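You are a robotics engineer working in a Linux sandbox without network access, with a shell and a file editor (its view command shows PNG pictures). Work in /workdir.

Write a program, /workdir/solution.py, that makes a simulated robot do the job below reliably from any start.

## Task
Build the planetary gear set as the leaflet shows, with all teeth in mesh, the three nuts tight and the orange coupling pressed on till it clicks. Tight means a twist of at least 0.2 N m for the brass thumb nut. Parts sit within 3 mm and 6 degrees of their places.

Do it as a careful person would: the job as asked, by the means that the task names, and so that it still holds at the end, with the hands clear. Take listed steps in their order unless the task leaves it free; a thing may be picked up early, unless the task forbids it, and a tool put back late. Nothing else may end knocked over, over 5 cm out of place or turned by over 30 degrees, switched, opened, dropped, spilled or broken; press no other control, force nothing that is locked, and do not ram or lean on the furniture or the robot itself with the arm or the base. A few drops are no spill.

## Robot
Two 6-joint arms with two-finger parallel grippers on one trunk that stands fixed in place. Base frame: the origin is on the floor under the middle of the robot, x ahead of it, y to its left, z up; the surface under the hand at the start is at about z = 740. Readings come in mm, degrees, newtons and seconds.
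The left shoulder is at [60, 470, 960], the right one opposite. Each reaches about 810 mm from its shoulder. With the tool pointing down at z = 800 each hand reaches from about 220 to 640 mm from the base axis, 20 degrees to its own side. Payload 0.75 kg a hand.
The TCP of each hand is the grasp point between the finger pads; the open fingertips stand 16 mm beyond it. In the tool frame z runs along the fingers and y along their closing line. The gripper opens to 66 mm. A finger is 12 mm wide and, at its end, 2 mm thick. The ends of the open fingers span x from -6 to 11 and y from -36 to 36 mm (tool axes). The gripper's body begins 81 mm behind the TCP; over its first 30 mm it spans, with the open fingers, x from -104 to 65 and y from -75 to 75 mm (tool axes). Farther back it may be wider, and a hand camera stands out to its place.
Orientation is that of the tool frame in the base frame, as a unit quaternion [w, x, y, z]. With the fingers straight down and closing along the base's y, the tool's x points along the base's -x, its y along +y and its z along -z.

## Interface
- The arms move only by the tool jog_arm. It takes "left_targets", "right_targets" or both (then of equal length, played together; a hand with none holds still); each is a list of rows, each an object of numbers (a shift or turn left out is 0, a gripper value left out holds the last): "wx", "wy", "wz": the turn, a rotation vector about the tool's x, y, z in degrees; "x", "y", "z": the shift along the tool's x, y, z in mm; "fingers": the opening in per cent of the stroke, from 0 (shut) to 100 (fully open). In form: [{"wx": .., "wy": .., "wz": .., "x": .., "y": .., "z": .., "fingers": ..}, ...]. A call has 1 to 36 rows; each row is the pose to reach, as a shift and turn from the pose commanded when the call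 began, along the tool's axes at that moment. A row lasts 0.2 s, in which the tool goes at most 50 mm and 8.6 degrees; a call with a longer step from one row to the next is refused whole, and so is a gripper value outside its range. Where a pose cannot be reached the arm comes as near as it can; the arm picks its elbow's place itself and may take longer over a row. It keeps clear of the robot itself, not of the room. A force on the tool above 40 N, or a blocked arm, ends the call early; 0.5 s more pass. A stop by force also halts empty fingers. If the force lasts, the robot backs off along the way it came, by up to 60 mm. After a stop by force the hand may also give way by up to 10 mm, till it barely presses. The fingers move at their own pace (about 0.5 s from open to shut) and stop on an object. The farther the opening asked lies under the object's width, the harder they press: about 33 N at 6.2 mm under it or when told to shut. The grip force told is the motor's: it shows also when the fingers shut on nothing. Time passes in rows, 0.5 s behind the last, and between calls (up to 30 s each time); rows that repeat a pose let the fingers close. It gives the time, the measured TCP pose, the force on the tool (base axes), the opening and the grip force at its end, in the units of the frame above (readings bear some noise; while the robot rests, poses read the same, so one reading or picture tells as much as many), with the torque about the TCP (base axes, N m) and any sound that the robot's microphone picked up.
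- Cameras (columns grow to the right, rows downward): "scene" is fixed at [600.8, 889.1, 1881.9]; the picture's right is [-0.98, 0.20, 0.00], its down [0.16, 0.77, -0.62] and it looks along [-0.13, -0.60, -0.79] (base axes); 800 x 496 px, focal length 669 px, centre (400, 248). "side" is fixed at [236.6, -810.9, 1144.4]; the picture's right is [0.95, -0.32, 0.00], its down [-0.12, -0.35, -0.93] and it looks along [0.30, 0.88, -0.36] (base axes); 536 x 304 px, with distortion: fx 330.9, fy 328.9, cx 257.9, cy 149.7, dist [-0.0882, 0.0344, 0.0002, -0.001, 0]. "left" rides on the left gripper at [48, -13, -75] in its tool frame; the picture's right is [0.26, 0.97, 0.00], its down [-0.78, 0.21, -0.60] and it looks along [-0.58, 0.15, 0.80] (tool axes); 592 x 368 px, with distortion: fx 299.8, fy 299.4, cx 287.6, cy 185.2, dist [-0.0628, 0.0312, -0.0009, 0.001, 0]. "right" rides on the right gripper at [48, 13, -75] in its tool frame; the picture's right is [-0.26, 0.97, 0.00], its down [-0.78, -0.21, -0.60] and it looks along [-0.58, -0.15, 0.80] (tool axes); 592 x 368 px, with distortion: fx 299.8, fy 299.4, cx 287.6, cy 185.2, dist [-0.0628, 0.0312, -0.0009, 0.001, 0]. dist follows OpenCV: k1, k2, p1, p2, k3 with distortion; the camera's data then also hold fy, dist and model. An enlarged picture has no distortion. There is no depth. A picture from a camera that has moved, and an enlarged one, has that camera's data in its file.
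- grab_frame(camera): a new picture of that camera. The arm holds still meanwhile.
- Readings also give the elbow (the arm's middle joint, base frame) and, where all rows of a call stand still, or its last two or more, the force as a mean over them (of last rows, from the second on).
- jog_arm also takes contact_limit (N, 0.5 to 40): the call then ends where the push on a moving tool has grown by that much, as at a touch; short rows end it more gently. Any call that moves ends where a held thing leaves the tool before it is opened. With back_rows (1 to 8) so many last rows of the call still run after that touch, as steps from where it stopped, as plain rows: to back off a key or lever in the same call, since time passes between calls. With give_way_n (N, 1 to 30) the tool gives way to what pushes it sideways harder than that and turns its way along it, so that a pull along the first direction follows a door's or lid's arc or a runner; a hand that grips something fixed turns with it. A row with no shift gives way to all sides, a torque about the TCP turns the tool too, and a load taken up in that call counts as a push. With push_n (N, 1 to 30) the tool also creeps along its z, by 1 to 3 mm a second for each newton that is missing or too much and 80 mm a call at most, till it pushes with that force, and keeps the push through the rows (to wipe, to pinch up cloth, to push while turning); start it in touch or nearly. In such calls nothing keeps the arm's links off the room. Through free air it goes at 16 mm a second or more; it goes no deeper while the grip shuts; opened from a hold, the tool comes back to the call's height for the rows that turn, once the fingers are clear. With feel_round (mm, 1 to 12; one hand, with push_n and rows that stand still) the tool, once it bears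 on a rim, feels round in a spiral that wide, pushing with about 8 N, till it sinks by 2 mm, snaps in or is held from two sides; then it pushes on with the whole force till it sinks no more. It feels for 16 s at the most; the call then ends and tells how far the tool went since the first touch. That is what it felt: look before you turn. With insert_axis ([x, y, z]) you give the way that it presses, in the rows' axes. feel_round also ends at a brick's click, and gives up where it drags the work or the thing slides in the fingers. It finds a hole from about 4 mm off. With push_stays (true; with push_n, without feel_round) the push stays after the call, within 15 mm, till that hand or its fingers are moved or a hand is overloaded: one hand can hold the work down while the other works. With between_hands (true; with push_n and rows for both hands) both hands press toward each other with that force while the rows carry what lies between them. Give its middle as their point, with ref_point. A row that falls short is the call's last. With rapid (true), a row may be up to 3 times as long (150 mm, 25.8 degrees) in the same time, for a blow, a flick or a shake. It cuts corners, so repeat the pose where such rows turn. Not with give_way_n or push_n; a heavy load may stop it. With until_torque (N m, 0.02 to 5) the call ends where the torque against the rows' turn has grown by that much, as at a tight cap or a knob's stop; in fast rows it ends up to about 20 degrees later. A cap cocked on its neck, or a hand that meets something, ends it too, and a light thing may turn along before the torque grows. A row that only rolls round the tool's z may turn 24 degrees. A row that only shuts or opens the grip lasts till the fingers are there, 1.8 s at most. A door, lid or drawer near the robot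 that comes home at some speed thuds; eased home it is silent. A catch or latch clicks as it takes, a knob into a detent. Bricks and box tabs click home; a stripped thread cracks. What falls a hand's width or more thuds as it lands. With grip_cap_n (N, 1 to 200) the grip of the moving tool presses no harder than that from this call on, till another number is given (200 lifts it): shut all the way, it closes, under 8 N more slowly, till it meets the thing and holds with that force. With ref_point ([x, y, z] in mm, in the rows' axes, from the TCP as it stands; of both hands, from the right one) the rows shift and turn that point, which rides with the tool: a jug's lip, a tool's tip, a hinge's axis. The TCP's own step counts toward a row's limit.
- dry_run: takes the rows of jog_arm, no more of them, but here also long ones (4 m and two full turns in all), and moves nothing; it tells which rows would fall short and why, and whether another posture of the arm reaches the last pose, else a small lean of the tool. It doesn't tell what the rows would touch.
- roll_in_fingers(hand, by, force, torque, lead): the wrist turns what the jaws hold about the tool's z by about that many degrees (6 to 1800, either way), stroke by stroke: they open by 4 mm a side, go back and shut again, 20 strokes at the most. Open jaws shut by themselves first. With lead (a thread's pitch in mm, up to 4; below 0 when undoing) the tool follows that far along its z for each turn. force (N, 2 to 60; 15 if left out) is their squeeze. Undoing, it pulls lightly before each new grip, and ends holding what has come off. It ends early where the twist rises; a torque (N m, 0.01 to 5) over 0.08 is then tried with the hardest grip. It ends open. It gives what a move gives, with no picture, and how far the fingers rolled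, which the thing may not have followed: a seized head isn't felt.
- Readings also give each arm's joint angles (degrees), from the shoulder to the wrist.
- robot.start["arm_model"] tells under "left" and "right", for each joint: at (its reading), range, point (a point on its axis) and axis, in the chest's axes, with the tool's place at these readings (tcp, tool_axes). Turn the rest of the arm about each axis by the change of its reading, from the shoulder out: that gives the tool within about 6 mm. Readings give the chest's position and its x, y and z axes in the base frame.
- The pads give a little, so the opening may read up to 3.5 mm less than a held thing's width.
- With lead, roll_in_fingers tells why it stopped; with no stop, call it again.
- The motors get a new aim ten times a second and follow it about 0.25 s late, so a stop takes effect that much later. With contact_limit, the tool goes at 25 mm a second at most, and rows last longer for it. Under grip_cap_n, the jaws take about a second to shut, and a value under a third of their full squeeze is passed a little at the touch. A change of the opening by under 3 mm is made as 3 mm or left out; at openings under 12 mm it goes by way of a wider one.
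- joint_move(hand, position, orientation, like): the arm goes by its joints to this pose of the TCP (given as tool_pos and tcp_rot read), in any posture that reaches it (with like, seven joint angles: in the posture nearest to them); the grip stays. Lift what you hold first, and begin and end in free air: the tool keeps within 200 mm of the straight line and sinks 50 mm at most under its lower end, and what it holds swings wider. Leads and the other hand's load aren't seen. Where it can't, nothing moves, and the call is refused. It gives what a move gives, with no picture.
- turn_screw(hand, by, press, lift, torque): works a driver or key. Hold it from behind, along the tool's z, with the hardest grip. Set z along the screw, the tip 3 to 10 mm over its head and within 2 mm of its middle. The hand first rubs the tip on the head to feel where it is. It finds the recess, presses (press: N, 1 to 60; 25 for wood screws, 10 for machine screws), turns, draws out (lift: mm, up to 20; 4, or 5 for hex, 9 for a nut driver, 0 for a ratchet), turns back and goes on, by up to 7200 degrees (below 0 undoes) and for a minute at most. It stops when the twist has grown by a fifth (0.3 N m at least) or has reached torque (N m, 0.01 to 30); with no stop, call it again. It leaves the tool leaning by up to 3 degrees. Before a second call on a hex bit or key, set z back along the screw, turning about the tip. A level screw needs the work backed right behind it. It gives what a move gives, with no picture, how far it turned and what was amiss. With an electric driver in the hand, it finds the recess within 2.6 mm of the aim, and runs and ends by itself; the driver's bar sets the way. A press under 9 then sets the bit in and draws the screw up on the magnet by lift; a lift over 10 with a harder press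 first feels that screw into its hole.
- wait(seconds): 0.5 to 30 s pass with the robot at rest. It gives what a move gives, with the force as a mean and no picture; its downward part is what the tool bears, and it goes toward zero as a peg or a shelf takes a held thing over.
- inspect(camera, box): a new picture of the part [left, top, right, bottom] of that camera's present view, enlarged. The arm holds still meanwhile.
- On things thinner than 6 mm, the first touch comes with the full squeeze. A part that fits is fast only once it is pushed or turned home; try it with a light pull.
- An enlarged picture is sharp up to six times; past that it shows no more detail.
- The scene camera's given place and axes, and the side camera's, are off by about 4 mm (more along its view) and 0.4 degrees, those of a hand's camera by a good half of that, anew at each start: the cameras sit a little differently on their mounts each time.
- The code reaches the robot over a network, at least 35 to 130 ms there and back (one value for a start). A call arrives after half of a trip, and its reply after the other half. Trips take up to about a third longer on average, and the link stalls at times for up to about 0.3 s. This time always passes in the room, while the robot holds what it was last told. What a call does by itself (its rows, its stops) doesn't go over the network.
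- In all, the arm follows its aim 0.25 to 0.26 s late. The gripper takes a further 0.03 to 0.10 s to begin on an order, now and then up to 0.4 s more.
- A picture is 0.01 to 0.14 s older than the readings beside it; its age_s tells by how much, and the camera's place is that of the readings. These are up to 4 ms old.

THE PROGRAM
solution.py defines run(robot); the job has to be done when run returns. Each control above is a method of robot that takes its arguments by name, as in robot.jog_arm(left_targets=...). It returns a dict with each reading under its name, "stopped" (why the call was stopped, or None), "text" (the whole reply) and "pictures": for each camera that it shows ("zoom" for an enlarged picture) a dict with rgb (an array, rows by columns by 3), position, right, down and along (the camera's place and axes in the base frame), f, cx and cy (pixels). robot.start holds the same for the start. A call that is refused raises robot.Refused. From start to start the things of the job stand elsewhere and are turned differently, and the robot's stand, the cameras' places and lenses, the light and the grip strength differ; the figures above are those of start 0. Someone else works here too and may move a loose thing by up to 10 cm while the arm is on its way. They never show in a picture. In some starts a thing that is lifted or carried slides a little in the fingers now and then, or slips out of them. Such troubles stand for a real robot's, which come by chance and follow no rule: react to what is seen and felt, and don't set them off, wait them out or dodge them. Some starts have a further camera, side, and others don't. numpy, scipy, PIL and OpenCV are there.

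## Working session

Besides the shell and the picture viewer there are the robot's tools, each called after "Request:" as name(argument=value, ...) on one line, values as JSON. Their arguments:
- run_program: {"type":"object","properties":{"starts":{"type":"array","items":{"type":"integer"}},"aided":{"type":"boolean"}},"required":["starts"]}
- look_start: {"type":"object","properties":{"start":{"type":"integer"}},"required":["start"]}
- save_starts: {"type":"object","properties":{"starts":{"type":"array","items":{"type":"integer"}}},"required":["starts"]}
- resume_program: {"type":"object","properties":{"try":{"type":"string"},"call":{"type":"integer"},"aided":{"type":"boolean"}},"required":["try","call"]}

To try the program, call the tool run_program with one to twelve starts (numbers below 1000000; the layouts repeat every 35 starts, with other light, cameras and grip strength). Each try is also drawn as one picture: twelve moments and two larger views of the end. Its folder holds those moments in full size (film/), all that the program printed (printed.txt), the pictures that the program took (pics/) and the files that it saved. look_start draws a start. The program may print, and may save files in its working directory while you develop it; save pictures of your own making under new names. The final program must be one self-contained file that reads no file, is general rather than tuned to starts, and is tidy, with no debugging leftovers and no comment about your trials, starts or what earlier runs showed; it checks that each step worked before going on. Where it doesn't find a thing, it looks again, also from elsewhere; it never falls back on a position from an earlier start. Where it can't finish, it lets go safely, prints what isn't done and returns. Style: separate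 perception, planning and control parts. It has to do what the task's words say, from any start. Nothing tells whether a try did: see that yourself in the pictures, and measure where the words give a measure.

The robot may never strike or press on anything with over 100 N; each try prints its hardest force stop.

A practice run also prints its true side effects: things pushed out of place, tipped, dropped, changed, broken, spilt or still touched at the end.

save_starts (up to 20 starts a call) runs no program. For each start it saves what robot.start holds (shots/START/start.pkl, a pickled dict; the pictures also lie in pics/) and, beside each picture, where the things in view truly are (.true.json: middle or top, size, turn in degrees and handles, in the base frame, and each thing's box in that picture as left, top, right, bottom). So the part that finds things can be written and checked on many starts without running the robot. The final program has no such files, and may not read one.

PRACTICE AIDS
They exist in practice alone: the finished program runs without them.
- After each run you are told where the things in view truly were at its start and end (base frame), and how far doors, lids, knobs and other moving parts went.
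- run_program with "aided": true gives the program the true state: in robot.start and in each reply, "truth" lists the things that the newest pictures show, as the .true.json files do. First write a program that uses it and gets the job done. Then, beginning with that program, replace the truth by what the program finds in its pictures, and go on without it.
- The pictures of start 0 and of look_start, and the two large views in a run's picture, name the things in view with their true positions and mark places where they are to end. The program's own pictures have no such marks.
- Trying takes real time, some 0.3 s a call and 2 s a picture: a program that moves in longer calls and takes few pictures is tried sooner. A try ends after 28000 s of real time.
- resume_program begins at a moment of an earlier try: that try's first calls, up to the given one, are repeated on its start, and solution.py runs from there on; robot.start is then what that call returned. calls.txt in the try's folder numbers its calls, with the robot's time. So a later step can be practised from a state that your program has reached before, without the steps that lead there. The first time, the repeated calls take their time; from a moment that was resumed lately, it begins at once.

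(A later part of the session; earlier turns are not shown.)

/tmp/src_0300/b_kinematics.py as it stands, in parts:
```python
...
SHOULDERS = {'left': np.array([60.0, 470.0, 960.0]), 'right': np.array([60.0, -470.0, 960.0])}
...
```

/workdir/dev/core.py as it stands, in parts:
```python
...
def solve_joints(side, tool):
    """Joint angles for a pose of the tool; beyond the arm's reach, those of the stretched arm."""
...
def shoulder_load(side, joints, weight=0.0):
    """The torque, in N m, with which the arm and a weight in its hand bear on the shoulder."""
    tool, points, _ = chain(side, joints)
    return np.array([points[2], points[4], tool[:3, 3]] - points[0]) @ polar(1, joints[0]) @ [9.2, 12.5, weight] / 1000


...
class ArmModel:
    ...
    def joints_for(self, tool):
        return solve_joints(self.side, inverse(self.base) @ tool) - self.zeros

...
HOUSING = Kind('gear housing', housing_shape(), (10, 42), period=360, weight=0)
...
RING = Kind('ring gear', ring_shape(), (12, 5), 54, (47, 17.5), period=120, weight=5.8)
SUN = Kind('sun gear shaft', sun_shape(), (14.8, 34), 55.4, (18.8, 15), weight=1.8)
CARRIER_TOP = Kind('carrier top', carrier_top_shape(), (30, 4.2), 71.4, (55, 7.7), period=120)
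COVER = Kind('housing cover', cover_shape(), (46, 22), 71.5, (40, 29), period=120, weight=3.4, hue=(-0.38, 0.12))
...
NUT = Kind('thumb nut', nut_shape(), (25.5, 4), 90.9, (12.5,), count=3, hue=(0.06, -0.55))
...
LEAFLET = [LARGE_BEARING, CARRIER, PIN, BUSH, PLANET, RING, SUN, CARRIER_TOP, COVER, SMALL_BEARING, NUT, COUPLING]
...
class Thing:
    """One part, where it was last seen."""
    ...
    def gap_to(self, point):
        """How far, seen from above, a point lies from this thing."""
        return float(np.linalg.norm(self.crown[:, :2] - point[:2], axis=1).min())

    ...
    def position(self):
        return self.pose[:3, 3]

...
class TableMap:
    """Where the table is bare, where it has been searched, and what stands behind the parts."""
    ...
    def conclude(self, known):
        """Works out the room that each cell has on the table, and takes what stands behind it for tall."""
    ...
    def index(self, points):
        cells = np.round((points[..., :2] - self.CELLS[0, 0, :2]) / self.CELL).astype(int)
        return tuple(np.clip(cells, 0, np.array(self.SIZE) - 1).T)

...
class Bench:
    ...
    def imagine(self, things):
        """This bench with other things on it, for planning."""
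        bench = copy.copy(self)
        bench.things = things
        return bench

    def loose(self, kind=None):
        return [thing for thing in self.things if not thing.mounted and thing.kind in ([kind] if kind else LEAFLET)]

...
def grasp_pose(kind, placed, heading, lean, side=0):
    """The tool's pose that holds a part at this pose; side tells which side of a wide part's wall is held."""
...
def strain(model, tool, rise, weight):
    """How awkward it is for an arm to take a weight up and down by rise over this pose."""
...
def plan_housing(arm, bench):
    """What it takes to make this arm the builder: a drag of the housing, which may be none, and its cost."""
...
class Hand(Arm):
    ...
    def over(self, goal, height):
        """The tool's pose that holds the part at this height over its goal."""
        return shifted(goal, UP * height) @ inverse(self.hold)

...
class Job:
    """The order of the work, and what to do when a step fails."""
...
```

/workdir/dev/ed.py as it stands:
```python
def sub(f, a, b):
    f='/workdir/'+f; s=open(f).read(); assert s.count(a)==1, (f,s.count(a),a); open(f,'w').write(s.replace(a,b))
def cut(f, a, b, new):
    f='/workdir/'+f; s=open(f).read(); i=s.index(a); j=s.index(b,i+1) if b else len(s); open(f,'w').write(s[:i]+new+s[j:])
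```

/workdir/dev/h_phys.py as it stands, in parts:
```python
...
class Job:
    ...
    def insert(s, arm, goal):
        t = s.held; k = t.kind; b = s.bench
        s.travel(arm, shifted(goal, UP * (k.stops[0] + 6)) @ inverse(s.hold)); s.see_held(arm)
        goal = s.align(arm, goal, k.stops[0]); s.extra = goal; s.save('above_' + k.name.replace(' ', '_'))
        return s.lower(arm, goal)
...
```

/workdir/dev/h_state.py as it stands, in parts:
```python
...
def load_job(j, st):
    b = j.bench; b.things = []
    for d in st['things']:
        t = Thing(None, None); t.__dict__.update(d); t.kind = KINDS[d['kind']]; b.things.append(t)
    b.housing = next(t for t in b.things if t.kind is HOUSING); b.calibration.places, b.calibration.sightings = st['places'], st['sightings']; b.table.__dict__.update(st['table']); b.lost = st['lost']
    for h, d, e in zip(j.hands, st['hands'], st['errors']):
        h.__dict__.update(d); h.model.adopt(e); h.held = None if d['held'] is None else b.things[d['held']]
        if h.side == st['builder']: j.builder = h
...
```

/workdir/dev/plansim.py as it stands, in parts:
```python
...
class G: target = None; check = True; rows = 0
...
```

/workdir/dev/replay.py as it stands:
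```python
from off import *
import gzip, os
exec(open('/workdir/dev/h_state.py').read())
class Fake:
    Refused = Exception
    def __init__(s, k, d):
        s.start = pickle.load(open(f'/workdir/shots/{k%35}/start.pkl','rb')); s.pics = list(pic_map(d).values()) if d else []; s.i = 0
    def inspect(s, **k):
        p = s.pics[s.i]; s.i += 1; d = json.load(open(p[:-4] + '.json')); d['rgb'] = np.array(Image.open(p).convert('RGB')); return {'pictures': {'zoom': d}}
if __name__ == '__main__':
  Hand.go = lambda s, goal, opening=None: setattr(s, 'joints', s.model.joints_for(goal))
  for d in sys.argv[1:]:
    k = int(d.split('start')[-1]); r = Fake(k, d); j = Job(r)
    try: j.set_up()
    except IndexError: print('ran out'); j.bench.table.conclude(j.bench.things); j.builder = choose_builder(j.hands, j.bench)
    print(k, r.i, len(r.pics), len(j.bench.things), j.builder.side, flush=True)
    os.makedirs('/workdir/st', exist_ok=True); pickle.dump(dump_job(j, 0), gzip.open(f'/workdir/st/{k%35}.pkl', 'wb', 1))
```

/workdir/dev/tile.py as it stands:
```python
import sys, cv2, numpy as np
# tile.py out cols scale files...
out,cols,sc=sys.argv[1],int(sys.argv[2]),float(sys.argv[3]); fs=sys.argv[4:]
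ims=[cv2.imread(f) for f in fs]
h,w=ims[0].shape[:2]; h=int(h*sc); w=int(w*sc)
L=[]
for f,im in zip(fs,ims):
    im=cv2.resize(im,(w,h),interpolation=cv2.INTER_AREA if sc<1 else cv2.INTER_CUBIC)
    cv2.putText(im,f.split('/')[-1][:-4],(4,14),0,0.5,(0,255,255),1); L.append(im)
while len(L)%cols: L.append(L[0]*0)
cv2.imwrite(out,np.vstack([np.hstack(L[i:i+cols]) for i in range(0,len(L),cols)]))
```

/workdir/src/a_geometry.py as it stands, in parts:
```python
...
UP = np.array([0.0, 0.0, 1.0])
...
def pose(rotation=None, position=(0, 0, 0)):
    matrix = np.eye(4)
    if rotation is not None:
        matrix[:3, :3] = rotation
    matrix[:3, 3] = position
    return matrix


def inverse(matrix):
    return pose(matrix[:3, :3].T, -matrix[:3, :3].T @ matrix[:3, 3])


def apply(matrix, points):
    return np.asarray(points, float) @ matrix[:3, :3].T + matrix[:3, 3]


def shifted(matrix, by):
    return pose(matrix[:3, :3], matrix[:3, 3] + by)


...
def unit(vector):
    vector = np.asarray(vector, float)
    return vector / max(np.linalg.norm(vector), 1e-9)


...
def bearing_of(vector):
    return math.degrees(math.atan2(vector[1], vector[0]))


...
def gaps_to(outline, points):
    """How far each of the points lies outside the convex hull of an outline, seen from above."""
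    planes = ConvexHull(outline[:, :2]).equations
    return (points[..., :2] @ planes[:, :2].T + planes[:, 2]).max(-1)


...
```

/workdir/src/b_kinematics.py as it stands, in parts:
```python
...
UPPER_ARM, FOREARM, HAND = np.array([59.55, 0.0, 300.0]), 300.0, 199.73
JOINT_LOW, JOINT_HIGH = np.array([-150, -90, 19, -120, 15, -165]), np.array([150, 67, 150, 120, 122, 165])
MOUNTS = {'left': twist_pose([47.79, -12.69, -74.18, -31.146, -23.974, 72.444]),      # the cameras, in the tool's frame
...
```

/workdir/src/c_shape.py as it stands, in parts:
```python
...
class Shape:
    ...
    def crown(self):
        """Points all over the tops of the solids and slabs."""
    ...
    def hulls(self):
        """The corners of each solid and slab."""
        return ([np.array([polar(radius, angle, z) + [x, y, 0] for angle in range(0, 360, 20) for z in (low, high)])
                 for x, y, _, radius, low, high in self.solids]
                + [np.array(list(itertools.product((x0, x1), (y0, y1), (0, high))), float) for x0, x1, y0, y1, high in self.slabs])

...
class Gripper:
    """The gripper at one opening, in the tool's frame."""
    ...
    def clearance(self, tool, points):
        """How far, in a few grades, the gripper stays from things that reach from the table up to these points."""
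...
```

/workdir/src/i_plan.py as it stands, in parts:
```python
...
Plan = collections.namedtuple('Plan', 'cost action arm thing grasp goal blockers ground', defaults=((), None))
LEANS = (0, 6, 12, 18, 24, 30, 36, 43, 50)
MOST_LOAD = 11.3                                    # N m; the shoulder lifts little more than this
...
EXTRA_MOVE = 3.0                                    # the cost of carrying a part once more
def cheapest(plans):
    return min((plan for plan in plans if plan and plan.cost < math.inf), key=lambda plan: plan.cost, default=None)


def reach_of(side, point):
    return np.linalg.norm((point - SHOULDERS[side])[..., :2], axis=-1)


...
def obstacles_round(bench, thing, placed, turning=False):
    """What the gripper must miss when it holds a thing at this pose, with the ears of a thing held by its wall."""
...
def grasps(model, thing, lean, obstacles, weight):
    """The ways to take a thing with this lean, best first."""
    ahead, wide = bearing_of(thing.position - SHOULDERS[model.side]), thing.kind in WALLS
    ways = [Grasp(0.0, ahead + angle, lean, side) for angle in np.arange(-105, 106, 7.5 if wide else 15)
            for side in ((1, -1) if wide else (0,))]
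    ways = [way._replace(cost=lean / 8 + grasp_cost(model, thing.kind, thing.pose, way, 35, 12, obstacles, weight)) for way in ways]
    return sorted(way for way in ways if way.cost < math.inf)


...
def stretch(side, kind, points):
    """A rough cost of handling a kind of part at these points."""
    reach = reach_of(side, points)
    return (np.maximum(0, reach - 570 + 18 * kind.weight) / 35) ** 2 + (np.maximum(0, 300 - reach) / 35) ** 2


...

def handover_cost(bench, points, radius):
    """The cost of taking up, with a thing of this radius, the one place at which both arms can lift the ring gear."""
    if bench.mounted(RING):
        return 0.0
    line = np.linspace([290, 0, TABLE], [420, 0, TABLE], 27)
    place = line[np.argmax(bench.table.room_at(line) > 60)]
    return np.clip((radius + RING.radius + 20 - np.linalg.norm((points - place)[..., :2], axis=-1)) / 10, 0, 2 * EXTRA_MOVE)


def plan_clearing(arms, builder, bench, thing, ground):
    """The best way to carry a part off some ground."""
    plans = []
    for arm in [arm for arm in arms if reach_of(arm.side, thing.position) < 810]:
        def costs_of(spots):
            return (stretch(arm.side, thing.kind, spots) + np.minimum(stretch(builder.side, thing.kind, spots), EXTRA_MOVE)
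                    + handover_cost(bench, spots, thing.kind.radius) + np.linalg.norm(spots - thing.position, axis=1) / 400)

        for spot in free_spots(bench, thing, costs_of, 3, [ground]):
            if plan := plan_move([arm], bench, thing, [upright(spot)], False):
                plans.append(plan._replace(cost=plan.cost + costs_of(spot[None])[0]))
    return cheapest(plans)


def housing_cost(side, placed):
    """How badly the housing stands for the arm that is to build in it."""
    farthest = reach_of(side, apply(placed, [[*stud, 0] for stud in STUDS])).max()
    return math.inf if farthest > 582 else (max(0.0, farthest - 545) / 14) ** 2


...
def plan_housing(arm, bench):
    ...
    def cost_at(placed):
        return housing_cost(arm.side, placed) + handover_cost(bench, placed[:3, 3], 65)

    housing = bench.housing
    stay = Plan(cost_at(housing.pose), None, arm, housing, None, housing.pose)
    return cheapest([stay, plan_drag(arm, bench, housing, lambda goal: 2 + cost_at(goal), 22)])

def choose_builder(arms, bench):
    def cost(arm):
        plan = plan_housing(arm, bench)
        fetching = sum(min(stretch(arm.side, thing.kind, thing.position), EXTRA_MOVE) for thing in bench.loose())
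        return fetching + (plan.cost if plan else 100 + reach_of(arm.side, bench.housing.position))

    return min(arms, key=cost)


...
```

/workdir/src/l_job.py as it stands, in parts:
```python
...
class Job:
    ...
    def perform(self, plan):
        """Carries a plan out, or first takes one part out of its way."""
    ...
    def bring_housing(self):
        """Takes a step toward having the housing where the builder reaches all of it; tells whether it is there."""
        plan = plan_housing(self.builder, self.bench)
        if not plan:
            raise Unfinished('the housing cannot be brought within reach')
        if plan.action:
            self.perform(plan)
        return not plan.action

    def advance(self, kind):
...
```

```bash
cd /workdir; cat > /tmp/e1.py <<'EOF'
import sys; sys.path.insert(0,'/workdir/dev')
from ed import *
sub('src/b_kinematics.py', "np.array([-150, -90, 19, -120, 15, -165]), np.array([150, 67, 150, 120, 122, 165])", "np.array([-150, -90, 19, -120, 9, -165]), np.array([150, 69, 150, 120, 122, 165])")
sub('src/i_plan.py', "LEANS = (0, 6, 12, 18, 24, 30, 36, 43, 50)", "LEANS = (0, 6, 12, 18, 24, 30, 36, 42, 46, 50, 54)")
sub('src/i_plan.py', "thing.pose, way, 35, 12, obstacles, weight)", "thing.pose, way, 20, 12, obstacles, weight)")
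cut('src/i_plan.py', "def handover_cost", "def plan_clearing", '''def handover_spots(builder, bench):
    """The places at which both arms can lift the ring gear, if it is on the other arm's side."""
    spots = TableMap.CELLS[::2, ::2][bench.table.room[::2, ::2] > 55]
    needed = any(ring.position[1] * SHOULDERS[builder.side][1] < 0 for ring in bench.loose(RING))
    return spots[needed & (np.maximum(reach_of('left', spots), reach_of('right', spots)) < 575)]


def handover_cost(gaps):
    """The cost of leaving only these gaps round the places at which the ring gear can be handed over."""
    return (np.maximum(0, RING.radius + 24 - gaps.max(-1)) / 5) ** 2 if gaps.size else 0.0


''')
sub('src/i_plan.py', '''    plans = []
    for arm in [arm for arm in arms if reach_of(arm.side, thing.position) < 810]:
        def costs_of(spots):
            return (stretch(arm.side, thing.kind, spots) + np.minimum(stretch(builder.side, thing.kind, spots), EXTRA_MOVE)
                    + handover_cost(bench, spots, thing.kind.radius) + np.linalg.norm(spots - thing.position, axis=1) / 400)
''', '''    plans, handovers = [], handover_spots(builder, bench)
    for arm in [arm for arm in arms if reach_of(arm.side, thing.position) < 810]:
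        def costs_of(spots):
            gaps = np.linalg.norm(spots[:, None] - handovers, axis=2) - thing.kind.radius
            crowding = handover_cost(np.minimum(gaps, gaps_to(bench.housing.crown, handovers))) * (thing.kind is not RING)
            return (stretch(arm.side, thing.kind, spots) + np.minimum(stretch(builder.side, thing.kind, spots), EXTRA_MOVE)
                    + np.minimum(crowding, 2 * EXTRA_MOVE) + np.linalg.norm(spots - thing.position, axis=1) / 400)
''')
sub('src/i_plan.py', '''        return housing_cost(arm.side, placed) + handover_cost(bench, placed[:3, 3], 65)

    housing = bench.housing
''', '''        cost = housing_cost(arm.side, placed)
        return cost if cost == math.inf else cost + handover_cost(gaps_to(apply(placed, HOUSING.shape.hulls[-1]), handovers))

    housing, handovers = bench.housing, handover_spots(arm, bench)
''')
sub('src/i_plan.py', "def choose_builder", '''def plan_rescue(arms, builder, bench, placed):
    """The best way to fetch one of the parts that no arm could take once the gear set has grown at this pose."""
    def shut_in(thing):
        earlier = [kind for kind in (RING, SUN, COVER) if LEAFLET.index(kind) < LEAFLET.index(thing.kind)]
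        grown = bench.imagine([Thing(kind, shifted(placed, UP * kind.seat)) for kind in [HOUSING] + earlier])
        obstacles = obstacles_round(grown, thing, thing.pose)
        ways = (way for lean in LEANS for arm in arms for way in grasps(arm.model, thing, lean, obstacles, thing.kind.weight))
        return all(way.cost - way.lean / 8 > 4 for way in ways)

    behind = unit((placed[:3, 3] - SHOULDERS[builder.side]) * [1, 1, 0])
    ground = np.vstack([apply(placed, HOUSING.shape.crown[::3]) + behind * distance for distance in (0, 60, 120)])
    near = [thing for thing in bench.loose() if thing.kind is not RING and thing.gap_to(placed[:3, 3]) < 220]
    return cheapest(plan_clearing(arms, builder, bench, thing, ground) for thing in near if shut_in(thing))


def choose_builder''')
sub('src/l_job.py', '''        if plan.action:
            self.perform(plan)
        return not plan.action
''', '''        if not plan.blockers:
            plan = plan_rescue(self.hands, self.builder, self.bench, plan.goal) or plan
        if plan.action:
            self.perform(plan)
        return not plan.action
''')
EOF
python /tmp/e1.py; grep -n "def gaps_to" -A12 src/a_geometry.py; dev/build.sh; cd dev; (OMP_NUM_THREADS=1 python plansim.py 1 9 0 2 4 > /tmp/ps1.txt 2>&1 &) ; OMP_NUM_THREADS=1 python plansim.py 3 5 6 8 10 11; sleep 20; cat /tmp/ps1.txt
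```

```text
114:def gaps_to(outline, points):
115-    """How far each of the points lies outside the convex hull of an outline, seen from above."""
116-    planes = ConvexHull(outline[:, :2]).equations
117-    return (points[..., :2] @ planes[:, :2].T + planes[:, 2]).max(-1)
118-
119-
120-def between(start, end, step=30.0, swing=6.0):
121-    """Poses from start to end, at most step and swing apart."""
122-    shift, rotation = end[:3, 3] - start[:3, 3], turn_vector(end[:3, :3] @ start[:3, :3].T)
123-    count = max(1, math.ceil(np.linalg.norm(shift) / step), math.ceil(np.linalg.norm(rotation) / swing))
124-    return [pose(turn(rotation * k) @ start[:3, :3], start[:3, 3] + shift * k) for k in np.arange(1, count + 1) / count]
3 right OK 49s 2151 r:carry-cove(403>320 c0.4 l0) l:carry-nut(561>494 c1.2 l0) r:carry-ring(598>470 c14.0 l42) r:DRAG-hous(719>496 c21.4 l36) l:carry-larg(376>600 c8.0 l6) r:larg(584 c4.0 l0) l:carry-carr(654>621 c7.3 l30) l:carry-pin(458>555 c3.0 l0) l:carry-pin(569>555 c3.0 l0) l:carry-pin(730>602 c10.6 l42) l:carry-bush(435>566 c3.4 l0) l:carry-bush(411>566 c3.5 l0) l:carry-gear(461>563 c3.4 l0) l:carry-gear(464>563 c3.5 l0) r:ring(470 c2.7 l0) l:carry-sun(499>551 c3.0 l0) r:carry-smal(627>520 c1.9 l12) !jump2 r:carry-top(726>575 c12.5 l46) !lim4,lim0,jump5 r:smal(520 c4.0 l0) l:carry-nut(465>564 c3.3 l0)
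5 right FAIL a step failed too often 33s 281 l:carry-gear(531>488 c0.2 l0) l:carry-gear(488>488 c0.0 l0) l:carry-gear(488>488 c0.0 l0) l:carry-gear(488>488 c0.0 l0) l:carry-gear(488>488 c0.0 l0) l:carry-gear(488>488 c0.0 l0) l:carry-gear(488>488 c0.0 l0) l:carry-gear(488>488 c0.0 l0) l:carry-gear(488>488 c0.0 l0) l:carry-gear(488>488 c0.0 l0) l:carry-gear(488>488 c0.0 l0) l:carry-gear(488>488 c0.0 l0) l:carry-gear(488>488 c0.0 l0) l:carry-gear(488>488 c0.0 l0) l:carry-gear(488>488 c0.0 l0) l:carry-gear(488>488 c0.0 l0)
6 left OK 75s 1667 l:carry-pin(398>297 c0.3 l0) l:carry-pin(462>383 c0.3 l0) l:carry-gear(492>329 c0.5 l0) l:carry-bush(516>434 c0.5 l0) l:DRAG-hous(619>479 c5.7 l0) l:larg(655 c7.1 l18) !jump2 l:bush(671 c4.2 l24) r:carry-smal(487>586 c2.5 l0) r:DRAG-ring(602>486 c18.9 l0) l:carry-nut(538>417 c0.3 l0) l:carry-sun(493>304 c0.6 l0) l:carry-nut(598>367 c1.6 l6) r:carry-ring(486>501 c12.6 l0) l:ring(555 c8.5 l18) r:carry-top(454>510 c3.5 l0) r:carry-cove(441>501 c5.3 l0) l:smal(586 c4.5 l0) r:carry-nut(359>501 c3.3 l0) r:carry-coup(374>539 c3.0 l0)
8 left OK 62s 1764 l:carry-bush(406>364 c6.1 l0) l:carry-bush(433>420 c6.3 l0) l:carry-gear(516>324 c6.5 l0) l:carry-pin(569>459 c6.4 l0) l:DRAG-hous(613>479 c7.3 l0) l:larg(542 c4.0 l0) l:carr(724 c14.3 l50) l:pin(654 c3.0 l18) r:DRAG-ring(571>520 c20.2 l0) l:carry-sun(611>435 c3.1 l12) r:carry-ring(520>502 c13.9 l12) l:ring(572 c8.8 l30) r:carry-top(456>541 c3.5 l0) r:carry-cove(414>502 c5.7 l0) l:cove(572 c2.7 l18) r:carry-smal(422>496 c7.0 l0) l:smal(550 c4.0 l0) r:carry-nut(337>496 c3.3 l0) r:carry-nut(596>496 c4.0 l0) r:carry-coup(598>496 c4.0 l6)
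10 left OK 68s 1541 r:carry-gear(567>570 c0.3 l0) l:carry-gear(449>305 c0.6 l0) l:carry-larg(460>320 c0.7 l0) l:DRAG-hous(609>470 c5.8 l0) l:larg(320 c4.0 l0) l:carr(664 c6.4 l30) l:pin(689 c5.6 l30) l:pin(723 c9.1 l42) r:carry-cove(403>292 c3.9 l0) r:carry-ring(522>469 c26.6 l0) r:carry-ring(469>479 c12.8 l0) l:ring(569 c9.5 l30) r:carry-top(397>479 c3.4 l0) r:carry-cove(292>470 c6.3 l0) l:cove(578 c3.3 l18) r:carry-smal(267>483 c7.4 l0) l:smal(539 c4.0 l0) l:carry-nut(600>548 c4.1 l6) r:coup(558 c5.0 l30)
11 left OK 50s 1377 l:carry-bush(433>370 c0.8 l0) l:DRAG-hous(525>485 c4.0 l0) l:larg(384 c4.0 l0) l:bush(664 c4.0 l24) r:carry-cove(504>326 c3.6 l0) l:DRAG-ring(701>565 c17.4 l30) l:ring(565 c8.8 l24) r:carry-top(598>563 c4.2 l6) r:carry-cove(326>475 c6.5 l0) l:cove(582 c3.5 l18) r:carry-smal(433>552 c7.0 l0) l:smal(552 c4.0 l0) r:carry-coup(367>533 c3.0 l0)
1 left FAIL the thumb nut cannot be taken 51s 1228 l:DRAG-hous(521>504 c8.0 l0) l:larg(318 c4.0 l0) l:bush(638 c3.0 l18) r:DRAG-ring(635>499 c19.4 l0) r:carry-cove(472>298 c3.8 l0) r:carry-ring(499>523 c9.9 l12) l:ring(523 c4.2 l0) r:carry-top(409>506 c3.5 l0) r:carry-cove(298>523 c4.5 l0) r:carry-smal(617>501 c8.5 l12) l:smal(555 c4.0 l0)
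9 left FAIL the carrier top cannot be taken 16s 731 l:larg(331 c4.0 l0) !jump2 l:carry-cove(543>338 c3.1 l6) l:DRAG-ring(653>525 c10.5 l12) l:ring(525 c4.3 l6)
0 left OK 56s 1488 l:carry-nut(505>448 c0.2 l0) l:carry-larg(441>333 c0.3 l0) l:DRAG-hous(604>485 c5.4 l0) l:larg(333 c4.0 l0) !jump2 r:DRAG-ring(587>531 c20.5 l0) l:carry-nut(536>383 c0.5 l0) r:carry-ring(531>496 c11.5 l12) l:ring(550 c5.5 l24) r:carry-top(569>515 c3.4 l0) r:carry-cove(405>496 c5.0 l0) r:carry-smal(499>501 c7.0 l0) l:smal(555 c4.0 l0) r:carry-coup(268>501 c3.5 l0)
2 left OK 52s 1532 l:carry-nut(428>408 c0.1 l0) l:carry-pin(483>439 c0.1 l0) l:carry-larg(486>298 c1.0 l0) l:DRAG-hous(570>490 c5.2 l0) l:larg(298 c4.2 l0) l:carr(562 c2.5 l12) l:pin(675 c4.1 l24) !jump2 !jump2 !jump2 !jump2 r:carry-cove(454>335 c3.7 l0) r:DRAG-ring(634>474 c18.7 l0) r:carry-ring(474>492 c13.6 l0) l:ring(564 c10.0 l24) r:carry-top(606>555 c4.3 l6) r:carry-cove(335>497 c5.8 l0) l:cove(568 c2.8 l18) r:carry-smal(351>501 c7.0 l0) l:smal(555 c4.0 l0) r:carry-coup(463>501 c3.0 l0)
4 left OK 61s 1514 l:carry-bush(468>430 c0.1 l0) l:carry-nut(489>398 c0.3 l0) l:carry-gear(436>300 c0.5 l0) l:carry-nut(525>570 c0.7 l0) l:DRAG-hous(630>491 c5.6 l0) l:larg(413 c4.2 l0) l:pin(673 c3.5 l24) !jump2 !jump2 l:bush(641 c2.6 l18) !jump2 !jump2 r:DRAG-ring(587>528 c21.2 l0) l:carry-nut(570>439 c0.4 l0) r:carry-nut(527>580 c1.1 l0) r:carry-ring(528>501 c11.8 l12) l:ring(555 c6.0 l24) r:top(695 c5.3 l36) !jump2 r:carry-cove(407>501 c4.7 l0) r:carry-smal(457>479 c7.0 l0) l:smal(552 c4.0 l0) l:nut(580 c2.6 l0) r:carry-coup(309>479 c3.0 l0)
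```

```bash
cd /workdir/dev; cat > /tmp/q1.py <<'EOF'
import sys; sys.path.insert(0,'/workdir/dev')
from plansim import *
def load(k):
    j = G.job = Job(Fake(k, None)); load_job(j, pickle.load(gzip.open(f'/workdir/st/{k}.pkl'))); j.bench.table.conclude(j.bench.things); j.builder = choose_builder(j.hands, j.bench); return j
j = load(9); b = j.bench; t = b.loose(CARRIER_TOP)[0]
print(t.position, reach_of('left', t.position), reach_of('right', t.position), b.housing.position)
for h in j.hands:
  for lean in LEANS[5:]:
    ahead = bearing_of(t.position - SHOULDERS[h.side])
    tool = grasp_pose(t.kind, t.pose, ahead, lean)
    q = h.model.joints_for(tool); obs = obstacles_round(b, t, t.pose)
    print(h.side, lean, q.round(1), solve_joints(h.side, inverse(h.model.base) @ tool).round(1), round(shoulder_load(h.side, q, 0.8),1), strain(h.model, tool, 20, .8), Gripper(42).clearance(tool, obs), len(grasps(h.model, t, lean, obs, .8)))
j = load(1); b = j.bench
print(b.housing.position, plan_housing(j.builder, b).goal[:3,3])
for t in b.loose(NUT):
    print(t.position, reach_of('left', t.position), reach_of('right', t.position), [[len(grasps(h.model, t, lean, obstacles_round(b, t, t.pose), .8)) for lean in LEANS] for h in j.hands])
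EOF
OMP_NUM_THREADS=1 python /tmp/q1.py; python tile.py /workdir/v/t.png 1 1 /workdir/v/p1.png /workdir/v/p9.png
```

```text
[ 689.65 -103.83  739.94] 851.9019252820135 728.3767806623755 [505.94 226.99 740.  ]
left 30 [-43.1  80.8  10.9  -0.1  57.8  -2.2] [-42.5  80.8  11.2   0.   58.   -0.1] 10.9 inf 7.0 0
left 36 [-43.1  81.8  10.9  -0.1  50.8  -2.2] [-42.5  81.7  11.2   0.   51.1  -0.1] 11.0 inf 7.0 0
left 42 [-43.1  83.   10.9  -0.   43.6  -2.2] [-42.6  82.9  11.2   0.1  43.9  -0.2] 11.0 inf 7.0 0
left 46 [-43.1  83.8  10.9  -0.   38.8  -2.3] [-42.6  83.8  11.2   0.1  39.1  -0.2] 10.9 inf 7.0 0
left 50 [-43.1  84.8  10.9   0.   33.8  -2.3] [-42.6  84.7  11.2   0.1  34.1  -0.2] 10.9 inf 2.0 0
left 54 [-43.1  85.8  10.9   0.1  28.8  -2.3] [-42.6  85.8  11.2   0.2  29.1  -0.2] 10.9 inf 0.0 0
right 30 [30.  80.8 11.5 -1.3 60.   2.2] [30.2 81.  11.2  0.  57.7  0. ] 10.9 inf 0.0 0
right 36 [30.1 82.  11.5 -1.3 52.9  2.2] [30.2 82.2 11.2  0.  50.5  0. ] 10.9 inf 0.0 0
right 42 [30.1 71.1 36.5 -1.3 32.9  2.2] [30.2 71.2 36.2  0.  30.5  0. ] 10.7 inf 0.0 0
right 46 [30.1 68.4 44.  -1.3 24.   2.2] [30.2 68.6 43.7  0.  21.7  0. ] 10.6 0.7154886555444727 0.0 0
right 50 [30.1 66.9 49.5 -1.3 16.   2.2] [30.2 67.1 49.2 -0.  13.7  0. ] 10.4 1.3999540017698262 0.0 0
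right 54 [30.1 66.1 53.7 -1.3  8.6  2.2] [30.2 66.2 53.4 -0.   6.3  0.1] 10.3 inf 0.0 0
[475.22 154.51 740.  ] [467.48 172.95 740.  ]
[451.28 309.1  740.  ] 423.0701860547672 871.8296938190932 [[12, 15, 14, 13, 11, 9, 5, 3, 0, 0, 0], [0, 0, 0, 0, 0, 0, 0, 0, 0, 0, 0]]
[398.51 310.12 739.93] 374.3665473263428 850.3995211872028 [[15, 15, 15, 14, 12, 9, 9, 6, 5, 4, 0], [0, 0, 0, 0, 0, 0, 0, 0, 0, 0, 0]]
[599.17  64.39 740.  ] 674.6997093183687 759.1310807535946 [[0, 0, 0, 0, 0, 0, 0, 0, 0, 0, 0], [0, 0, 0, 0, 0, 0, 0, 0, 0, 0, 0]]
```

View /workdir/v/t.png

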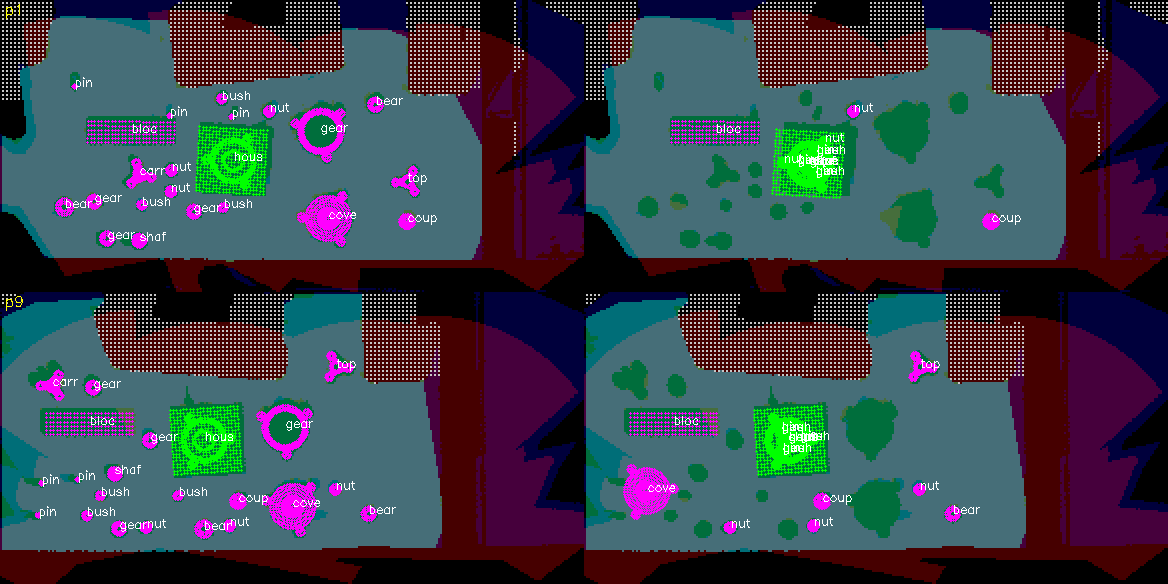

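```bash
cd /workdir; ls shots | head -50 | tr '\n' ' '; python - <<'EOF'
import json,glob
for k in (9,33,1):
    f=glob.glob(f'/workdir/shots/{k}/pics/*scene*.true.json')[0]
    d=json.load(open(f)); 
    L = d if isinstance(d,list) else d.get('things',d)
    for t in L:
        print(k, {a:b for a,b in t.items() if a not in ('box',)})
    print()
EOF
ls shots/9/pics
```

```text
0 1 10 11 12 13 14 15 16 17 18 19 2 20 21 22 23 24 25 26 27 28 29 3 30 31 32 33 34 4 5 6 7 8 9 9 {'name': 'gear housing', 'centre': [505.0, 218.0, 790.0], 'size': [168.0, 160.0, 101.0], 'yaw': 93.0, 'tilt': 0, 'foot_top_z': [740.0, 841.0]}
9 {'name': 'large bearing', 'centre': [287.0, 228.0, 746.0], 'size': [42.0, 42.0, 12.0], 'yaw': 103.0, 'tilt': 0, 'foot_top_z': [740.0, 752.0]}
9 {'name': 'planet carrier', 'centre': [653.0, 601.0, 762.0], 'size': [65.0, 72.0, 44.0], 'yaw': -29.0, 'tilt': 0, 'foot_top_z': [740.0, 784.0]}
9 {'name': 'planet pin', 'centre': [402.0, 633.0, 756.0], 'size': [10.0, 10.0, 33.0], 'yaw': 156.0, 'tilt': 0, 'foot_top_z': [740.0, 773.0]}
9 {'name': 'bronze bush', 'centre': [371.0, 292.0, 749.0], 'size': [22.0, 22.0, 17.0], 'yaw': 52.0, 'tilt': 0, 'foot_top_z': [740.0, 757.0]}
9 {'name': 'planet gear', 'centre': [288.0, 440.0, 748.0], 'size': [33.0, 34.0, 15.0], 'yaw': 147.0, 'tilt': 0, 'foot_top_z': [740.0, 755.0]}
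9 {'name': 'planet pin', 'centre': [322.0, 642.0, 756.0], 'size': [10.0, 10.0, 33.0], 'yaw': -147.0, 'tilt': 0, 'foot_top_z': [740.0, 773.0]}
9 {'name': 'bronze bush', 'centre': [321.0, 520.0, 749.0], 'size': [22.0, 22.0, 17.0], 'yaw': -85.0, 'tilt': 0, 'foot_top_z': [740.0, 757.0]}
9 {'name': 'planet gear', 'centre': [508.0, 362.0, 748.0], 'size': [33.0, 34.0, 15.0], 'yaw': 103.0, 'tilt': 0, 'foot_top_z': [740.0, 755.0]}
9 {'name': 'planet pin', 'centre': [411.0, 543.0, 756.0], 'size': [10.0, 10.0, 33.0], 'yaw': -3.0, 'tilt': 0, 'foot_top_z': [740.0, 773.0]}
9 {'name': 'bronze bush', 'centre': [371.0, 486.0, 749.0], 'size': [22.0, 22.0, 17.0], 'yaw': -36.0, 'tilt': 0, 'foot_top_z': [740.0, 757.0]}
9 {'name': 'planet gear', 'centre': [641.0, 503.0, 748.0], 'size': [33.0, 34.0, 15.0], 'yaw': -27.0, 'tilt': 0, 'foot_top_z': [740.0, 755.0]}
9 {'name': 'ring gear', 'centre': [529.0, 24.0, 749.0], 'size': [132.0, 134.0, 18.0], 'yaw': 3.0, 'tilt': 0, 'foot_top_z': [740.0, 758.0]}
9 {'name': 'sun gear shaft', 'centre': [425.0, 450.0, 775.0], 'size': [33.0, 34.0, 71.0], 'yaw': 169.0, 'tilt': 0, 'foot_top_z': [740.0, 811.0]}
9 {'name': 'carrier top', 'centre': [677.0, -108.0, 745.0], 'size': [64.0, 71.0, 10.0], 'yaw': 144.0, 'tilt': 0, 'foot_top_z': [740.0, 749.0]}
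9 {'name': 'housing cover', 'centre': [346.0, 16.0, 756.0], 'size': [132.0, 134.0, 32.0], 'yaw': -103.0, 'tilt': 0, 'foot_top_z': [740.0, 772.0]}

33 {'name': 'gear housing', 'centre': [492.0, 153.0, 790.0], 'size': [168.0, 160.0, 101.0], 'yaw': -92.0, 'tilt': 0, 'foot_top_z': [740.0, 841.0]}
33 {'name': 'large bearing', 'centre': [323.0, 147.0, 746.0], 'size': [42.0, 42.0, 12.0], 'yaw': -24.0, 'tilt': 0, 'foot_top_z': [740.0, 752.0]}
33 {'name': 'planet carrier', 'centre': [628.0, 512.0, 762.0], 'size': [65.0, 72.0, 44.0], 'yaw': -52.0, 'tilt': 0, 'foot_top_z': [740.0, 784.0]}
33 {'name': 'planet pin', 'centre': [419.0, 331.0, 756.0], 'size': [10.0, 10.0, 33.0], 'yaw': -36.0, 'tilt': 0, 'foot_top_z': [740.0, 773.0]}
33 {'name': 'bronze bush', 'centre': [283.0, 236.0, 749.0], 'size': [22.0, 22.0, 17.0], 'yaw': 63.0, 'tilt': 0, 'foot_top_z': [740.0, 757.0]}
33 {'name': 'planet gear', 'centre': [472.0, 594.0, 748.0], 'size': [33.0, 34.0, 15.0], 'yaw': 136.0, 'tilt': 0, 'foot_top_z': [740.0, 755.0]}
33 {'name': 'planet pin', 'centre': [407.0, 386.0, 756.0], 'size': [10.0, 10.0, 33.0], 'yaw': -73.0, 'tilt': 0, 'foot_top_z': [740.0, 773.0]}
33 {'name': 'bronze bush', 'centre': [374.0, 257.0, 749.0], 'size': [22.0, 22.0, 17.0], 'yaw': 135.0, 'tilt': 0, 'foot_top_z': [740.0, 757.0]}
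33 {'name': 'planet gear', 'centre': [252.0, 321.0, 748.0], 'size': [33.0, 34.0, 15.0], 'yaw': -157.0, 'tilt': 0, 'foot_top_z': [740.0, 755.0]}
33 {'name': 'planet pin', 'centre': [386.0, 155.0, 756.0], 'size': [10.0, 10.0, 33.0], 'yaw': -60.0, 'tilt': 0, 'foot_top_z': [740.0, 773.0]}
33 {'name': 'bronze bush', 'centre': [312.0, 413.0, 749.0], 'size': [22.0, 22.0, 17.0], 'yaw': 102.0, 'tilt': 0, 'foot_top_z': [740.0, 757.0]}
33 {'name': 'planet gear', 'centre': [395.0, 513.0, 748.0], 'size': [33.0, 34.0, 15.0], 'yaw': 15.0, 'tilt': 0, 'foot_top_z': [740.0, 755.0]}
33 {'name': 'ring gear', 'centre': [537.0, -21.0, 749.0], 'size': [132.0, 134.0, 18.0], 'yaw': -86.0, 'tilt': 0, 'foot_top_z': [740.0, 758.0]}
33 {'name': 'sun gear shaft', 'centre': [468.0, 440.0, 775.0], 'size': [33.0, 34.0, 71.0], 'yaw': -117.0, 'tilt': 0, 'foot_top_z': [740.0, 811.0]}
33 {'name': 'carrier top', 'centre': [705.0, -140.0, 745.0], 'size': [64.0, 71.0, 10.0], 'yaw': 36.0, 'tilt': 0, 'foot_top_z': [740.0, 749.0]}
33 {'name': 'housing cover', 'centre': [340.0, -49.0, 756.0], 'size': [132.0, 134.0, 32.0], 'yaw': -85.0, 'tilt': 0, 'foot_top_z': [740.0, 772.0]}

1 {'name': 'gear housing', 'centre': [481.0, 157.0, 790.0], 'size': [168.0, 160.0, 101.0], 'yaw': -93.0, 'tilt': 0, 'foot_top_z': [740.0, 841.0]}
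1 {'name': 'large bearing', 'centre': [362.0, 578.0, 746.0], 'size': [42.0, 42.0, 12.0], 'yaw': -2.0, 'tilt': 0, 'foot_top_z': [740.0, 752.0]}
1 {'name': 'planet carrier', 'centre': [451.0, 393.0, 762.0], 'size': [65.0, 72.0, 44.0], 'yaw': 17.0, 'tilt': 0, 'foot_top_z': [740.0, 784.0]}
1 {'name': 'planet pin', 'centre': [664.0, 554.0, 756.0], 'size': [10.0, 10.0, 33.0], 'yaw': 63.0, 'tilt': 0, 'foot_top_z': [740.0, 773.0]}
1 {'name': 'bronze bush', 'centre': [634.0, 187.0, 749.0], 'size': [22.0, 22.0, 17.0], 'yaw': 168.0, 'tilt': 0, 'foot_top_z': [740.0, 757.0]}
1 {'name': 'planet gear', 'centre': [376.0, 503.0, 748.0], 'size': [33.0, 34.0, 15.0], 'yaw': 103.0, 'tilt': 0, 'foot_top_z': [740.0, 755.0]}
1 {'name': 'planet pin', 'centre': [592.0, 316.0, 756.0], 'size': [10.0, 10.0, 33.0], 'yaw': -123.0, 'tilt': 0, 'foot_top_z': [740.0, 773.0]}
1 {'name': 'bronze bush', 'centre': [368.0, 384.0, 749.0], 'size': [22.0, 22.0, 17.0], 'yaw': -138.0, 'tilt': 0, 'foot_top_z': [740.0, 757.0]}
1 {'name': 'planet gear', 'centre': [284.0, 470.0, 748.0], 'size': [33.0, 34.0, 15.0], 'yaw': -98.0, 'tilt': 0, 'foot_top_z': [740.0, 755.0]}
1 {'name': 'planet pin', 'centre': [590.0, 162.0, 756.0], 'size': [10.0, 10.0, 33.0], 'yaw': -52.0, 'tilt': 0, 'foot_top_z': [740.0, 773.0]}
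1 {'name': 'bronze bush', 'centre': [363.0, 181.0, 749.0], 'size': [22.0, 22.0, 17.0], 'yaw': 62.0, 'tilt': 0, 'foot_top_z': [740.0, 757.0]}
1 {'name': 'planet gear', 'centre': [353.0, 254.0, 748.0], 'size': [33.0, 34.0, 15.0], 'yaw': 53.0, 'tilt': 0, 'foot_top_z': [740.0, 755.0]}
1 {'name': 'ring gear', 'centre': [546.0, -64.0, 749.0], 'size': [132.0, 134.0, 18.0], 'yaw': 13.0, 'tilt': 0, 'foot_top_z': [740.0, 758.0]}
1 {'name': 'sun gear shaft', 'centre': [279.0, 390.0, 775.0], 'size': [33.0, 34.0, 71.0], 'yaw': -138.0, 'tilt': 0, 'foot_top_z': [740.0, 811.0]}
1 {'name': 'carrier top', 'centre': [427.0, -276.0, 745.0], 'size': [64.0, 71.0, 10.0], 'yaw': 95.0, 'tilt': 0, 'foot_top_z': [740.0, 749.0]}
1 {'name': 'housing cover', 'centre': [347.0, -86.0, 756.0], 'size': [132.0, 134.0, 32.0], 'yaw': 148.0, 'tilt': 0, 'foot_top_z': [740.0, 772.0]}

000_left.json
000_left.png
000_left.true.json
000_right.json
000_right.png
000_right.true.json
000_scene.json
000_scene.png
000_scene.true.json
000_side.json
000_side.png
000_side.true.json
```

```bash
cd /workdir; cat src/g_find.py
```

```text
def disc(radius):
    return cv2.getStructuringElement(cv2.MORPH_ELLIPSE, (2 * int(radius) + 1,) * 2)


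def depth_in(mask):
    return cv2.distanceTransform(mask.astype(np.uint8), cv2.DIST_L2, 3)


def in_work_area(points):
    reach = np.min([np.linalg.norm((points - shoulder)[..., :2], axis=-1) for shoulder in SHOULDERS.values()], axis=0)
    return (points[..., 0] > 190) & (reach < 790) & (np.abs(points[..., 1]) < 680)


def patches_in(picture, mask):
    """The connected patches of a mask, with their places and sizes on the table; largest first."""
    count, labels, stats, _ = cv2.connectedComponentsWithStats(mask.astype(np.uint8))
    found = []
    for label, (left, top, width, height, area) in enumerate(stats[1:count], 1):
        spot = picture.on_level((left + width / 2, top + height / 2), TABLE + 10)
        scale = picture.scale(spot)
        if area >= 12 and in_work_area(spot):
            found.append(Patch(area / scale ** 2, spot, math.hypot(width, height) / scale / 2, labels == label, True))
    return sorted(found, key=lambda patch: -patch.area)


def strange_patches(picture, known):
    """The patches on the table, of a part's size, that none of the known things accounts for."""
    blocks = [thing for thing in known if thing.kind is PARTS_BLOCK]
    on_block = np.zeros(picture.odd.shape, np.uint8)
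    for block in blocks:
        cv2.fillConvexPoly(on_block, picture.hull_of(block.crown), 1)
    on_block = (on_block > 0) & (depth_in(picture.hue[..., 0] > -0.33) > 1.5)
    explained = picture.covered(blocks, 5.0) & ~on_block | picture.covered([thing for thing in known if thing not in blocks], 5.0)
    mask = (picture.odd & ~explained & (picture.view_depth > 0)).astype(np.uint8)
    mask = cv2.morphologyEx(cv2.morphologyEx(mask, cv2.MORPH_CLOSE, disc(2)), cv2.MORPH_OPEN, disc(1)) > 0
    width = 36 * picture.scale(picture.on_level(picture.size * [0.5, 0.3], TABLE))
    bulk = mask & (depth_in(depth_in(mask) < width) < 1.5 * width)
    found = []
    for patch in patches_in(picture, bulk) + patches_in(picture, mask & ~bulk):
        rim = cv2.dilate(patch.mask.astype(np.uint8), disc(4)) > patch.mask
        whole = picture.view_depth[rim].min() > 0
        free = (~picture.odd | explained)[rim].mean()
        least = 1200 if not whole else 110 if explained[rim].mean() > 0.15 else 35
        if patch.area > least and patch.radius < 160 and free > 0.45:
            found.append(patch._replace(radius=patch.radius + (0 if whole else 40), whole=whole))
    return sorted(found, key=lambda patch: -patch.area)


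def green_patches(picture):
    green = (picture.hue[..., 0] < -0.28) & (picture.hue[..., 1] < 0.36) & ~picture.fingers
    return [patch for patch in patches_in(picture, cv2.morphologyEx(green.astype(np.uint8), cv2.MORPH_OPEN, disc(1)))
            if patch.area > 2500]


def fit_housing(picture, guess, reach, turns=range(0, 360, 5)):
    """The housing in a picture whose camera's place may be off by centimetres and degrees."""
    def settle(start):
        return picture.refine(HOUSING.shape, start, looseness((20, 20, 20, 5, 5, 10)), reaches=(7, 5, 4, 3, 2, 1.5, 1, 0.5, 0.3))

    starts = picture.slide(HOUSING.shape, [guess @ pose(about_z(angle)) for angle in turns], reach, keep=5, grain=2.5)
    fit = max(map(settle, starts or [guess]), key=merit_of)
    return max((settle(fit.pose @ pose(about_z(angle))) for angle in ((0, 120, 240) if len(turns) > 20 else (0,))), key=merit_of)


def likely_kinds(patch, missing):
    """The kinds of thing that a patch may be, by its size; one that runs out of the picture must be large and still sought."""
    kinds = LEAFLET + [PARTS_BLOCK] if patch.whole else [kind for kind in missing if kind.radius > 35]
    return [kind for kind in kinds if 0.2 * kind.radius ** 2 < patch.area < 14 * kind.radius * (kind.radius + kind.height)]


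def identify(bench, wide, close, patch, kinds):
    """The largest kind of thing whose shape and hue fit a patch of the wide picture in the closer picture."""
    best, found = 0.0, None
    for kind in kinds:
        spot = close.on_level(close.pixels(patch.spot), TABLE + kind.height / 2)
        reach = max(0.6 * patch.radius, 0.8 * kind.radius - 0.5 * patch.radius) + 6
        fit = bench.fit_standing(close, kind, upright([*spot[:2], TABLE]), min(reach, 90), range(0, kind.period or 1, 4))
        thing = Thing(kind, fit.pose)
        hue = np.median(close.sample(close.hue, apply(fit.pose, kind.shape.faces)), axis=0)
        score = fit.score - max(0.0, np.linalg.norm(hue - kind.hue) - 0.2)
        if score < 0.47 or fit.count < 0.5 * len(kind.shape.points) or score ** 3 * fit.count * kind.radius < best:
            continue
        body, near = wide.covered([thing], 0.0), wide.covered([thing], 4.0)
        round_it = wide.covered([thing], 12.0) & ~near & ~wide.covered(bench.things, 3.0) & (wide.view_depth > 0)
        if near[patch.mask].mean() > 0.3 and wide.odd[body].mean() > 0.45 and wide.odd[round_it].sum() <= 0.6 * round_it.sum():
            best, found = score ** 3 * fit.count * kind.radius, thing
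    return found


class TableMap:
    """Where the table is bare, where it has been searched, and what stands behind the parts."""

    CELL = 5.0
    CELLS = np.stack(np.meshgrid(np.arange(150, 880, CELL), np.arange(-720, 740, CELL), TABLE, indexing='ij'), -1)[:, :, 0]
    SIZE = CELLS.shape[:2]
    WORK_AREA = in_work_area(CELLS) & (CELLS[..., 0] > 215) & (CELLS[..., 0] < 780) & (np.abs(CELLS[..., 1] - 30) < 620)

    def __init__(self):
        self.votes, self.room, self.clutter = np.zeros(self.SIZE, int), np.zeros(self.SIZE), np.zeros((0, 3))
        self.seen = np.zeros(self.SIZE, bool)
        self.search_anew()

    def search_anew(self):
        self.looks, self.searched = np.zeros(self.SIZE, int), np.zeros(self.SIZE, bool)
        self.dismissed = []                         # the patches that turned out to be no part

    def was_dismissed(self, patch):
        return sum(np.linalg.norm(patch.spot - old.spot) < 8 + 0.3 * old.radius and patch.area < 2 * old.area
                   and old.area < 2 * patch.area for old in self.dismissed) > 1

    def would_search(self, picture, camera):
        """The cells that a picture like this one shows well from another place of the camera."""
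        distance = np.linalg.norm(self.CELLS - camera[:3, 3], axis=2)
        return ((picture.sample(picture.view_depth, self.CELLS, camera) * distance / picture.f > 28)
                & (distance < 1.6 * (camera[2, 3] - TABLE)))

    def note(self, picture, known):
        shown = self.would_search(picture, picture.camera)
        unhidden = picture.sample((picture.view_depth > 0) & ~picture.covered(known, 4.0), self.CELLS)
        self.looks += shown
        self.searched |= shown & unhidden
        self.seen |= self.searched
        self.votes += unhidden * np.where(picture.sample(depth_in(~picture.odd) > 2, self.CELLS), 3, -2)

    def conclude(self, known):
        """Works out the room that each cell has on the table, and takes what stands behind it for tall."""
        top = self.votes > 0
        for thing in known:
            top |= np.linalg.norm(self.CELLS[..., :2] - thing.position[:2], axis=2) < min(thing.kind.radius, 70) + 12
            top[self.index(thing.crown)] = True
        top = cv2.morphologyEx(cv2.morphologyEx(top.astype(np.uint8), cv2.MORPH_CLOSE, disc(2)), cv2.MORPH_OPEN, disc(3))
        labels = cv2.connectedComponents(top)[1]
        top = labels == labels[self.index(known[0].position)]
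        top |= cv2.morphologyEx((~top).astype(np.uint8), cv2.MORPH_OPEN, disc(5)) == 0
        self.room = depth_in(np.pad(top[1:-1, 1:-1], 1)) * self.CELL
        self.room *= gaps_to(np.vstack([thing.bounds for thing in known]), self.CELLS) < 170
        depth = depth_in(~top) * self.CELL
        behind = (np.cumsum(top, axis=0) > 30) & (depth > 0) & (depth < 130) & (self.seen | (self.CELLS[..., 0] > 620))
        _, labels, stats, _ = cv2.connectedComponentsWithStats(behind.astype(np.uint8))
        leaflet = np.abs(stats[labels, cv2.CC_STAT_WIDTH] * self.CELL - 450) < 110      # it leans back on its stand
        points = self.CELLS + UP * np.minimum(np.where(leaflet, 20 + 1.8 * depth, 135 + depth), 270)[..., None]
        self.clutter = points[::2, ::2][behind[::2, ::2]]

    def index(self, points):
        cells = np.round((points[..., :2] - self.CELLS[0, 0, :2]) / self.CELL).astype(int)
        return tuple(np.clip(cells, 0, np.array(self.SIZE) - 1).T)

    def room_at(self, points):
        return self.room[self.index(points)]
```

```bash
cd /workdir; python - <<'EOF'
import cv2, numpy as np
ims=[cv2.imread(f'shots/{k}/pics/000_scene.png') for k in (9,33,18,23)]
ims=[cv2.resize(im[90:400,150:700],None,fx=1.3,fy=1.3,interpolation=cv2.INTER_CUBIC) for im in ims]
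cv2.imwrite('v/t.png', np.vstack([np.hstack(ims[:2]),np.hstack(ims[2:])]))
EOF
```

```text
(no output)
```

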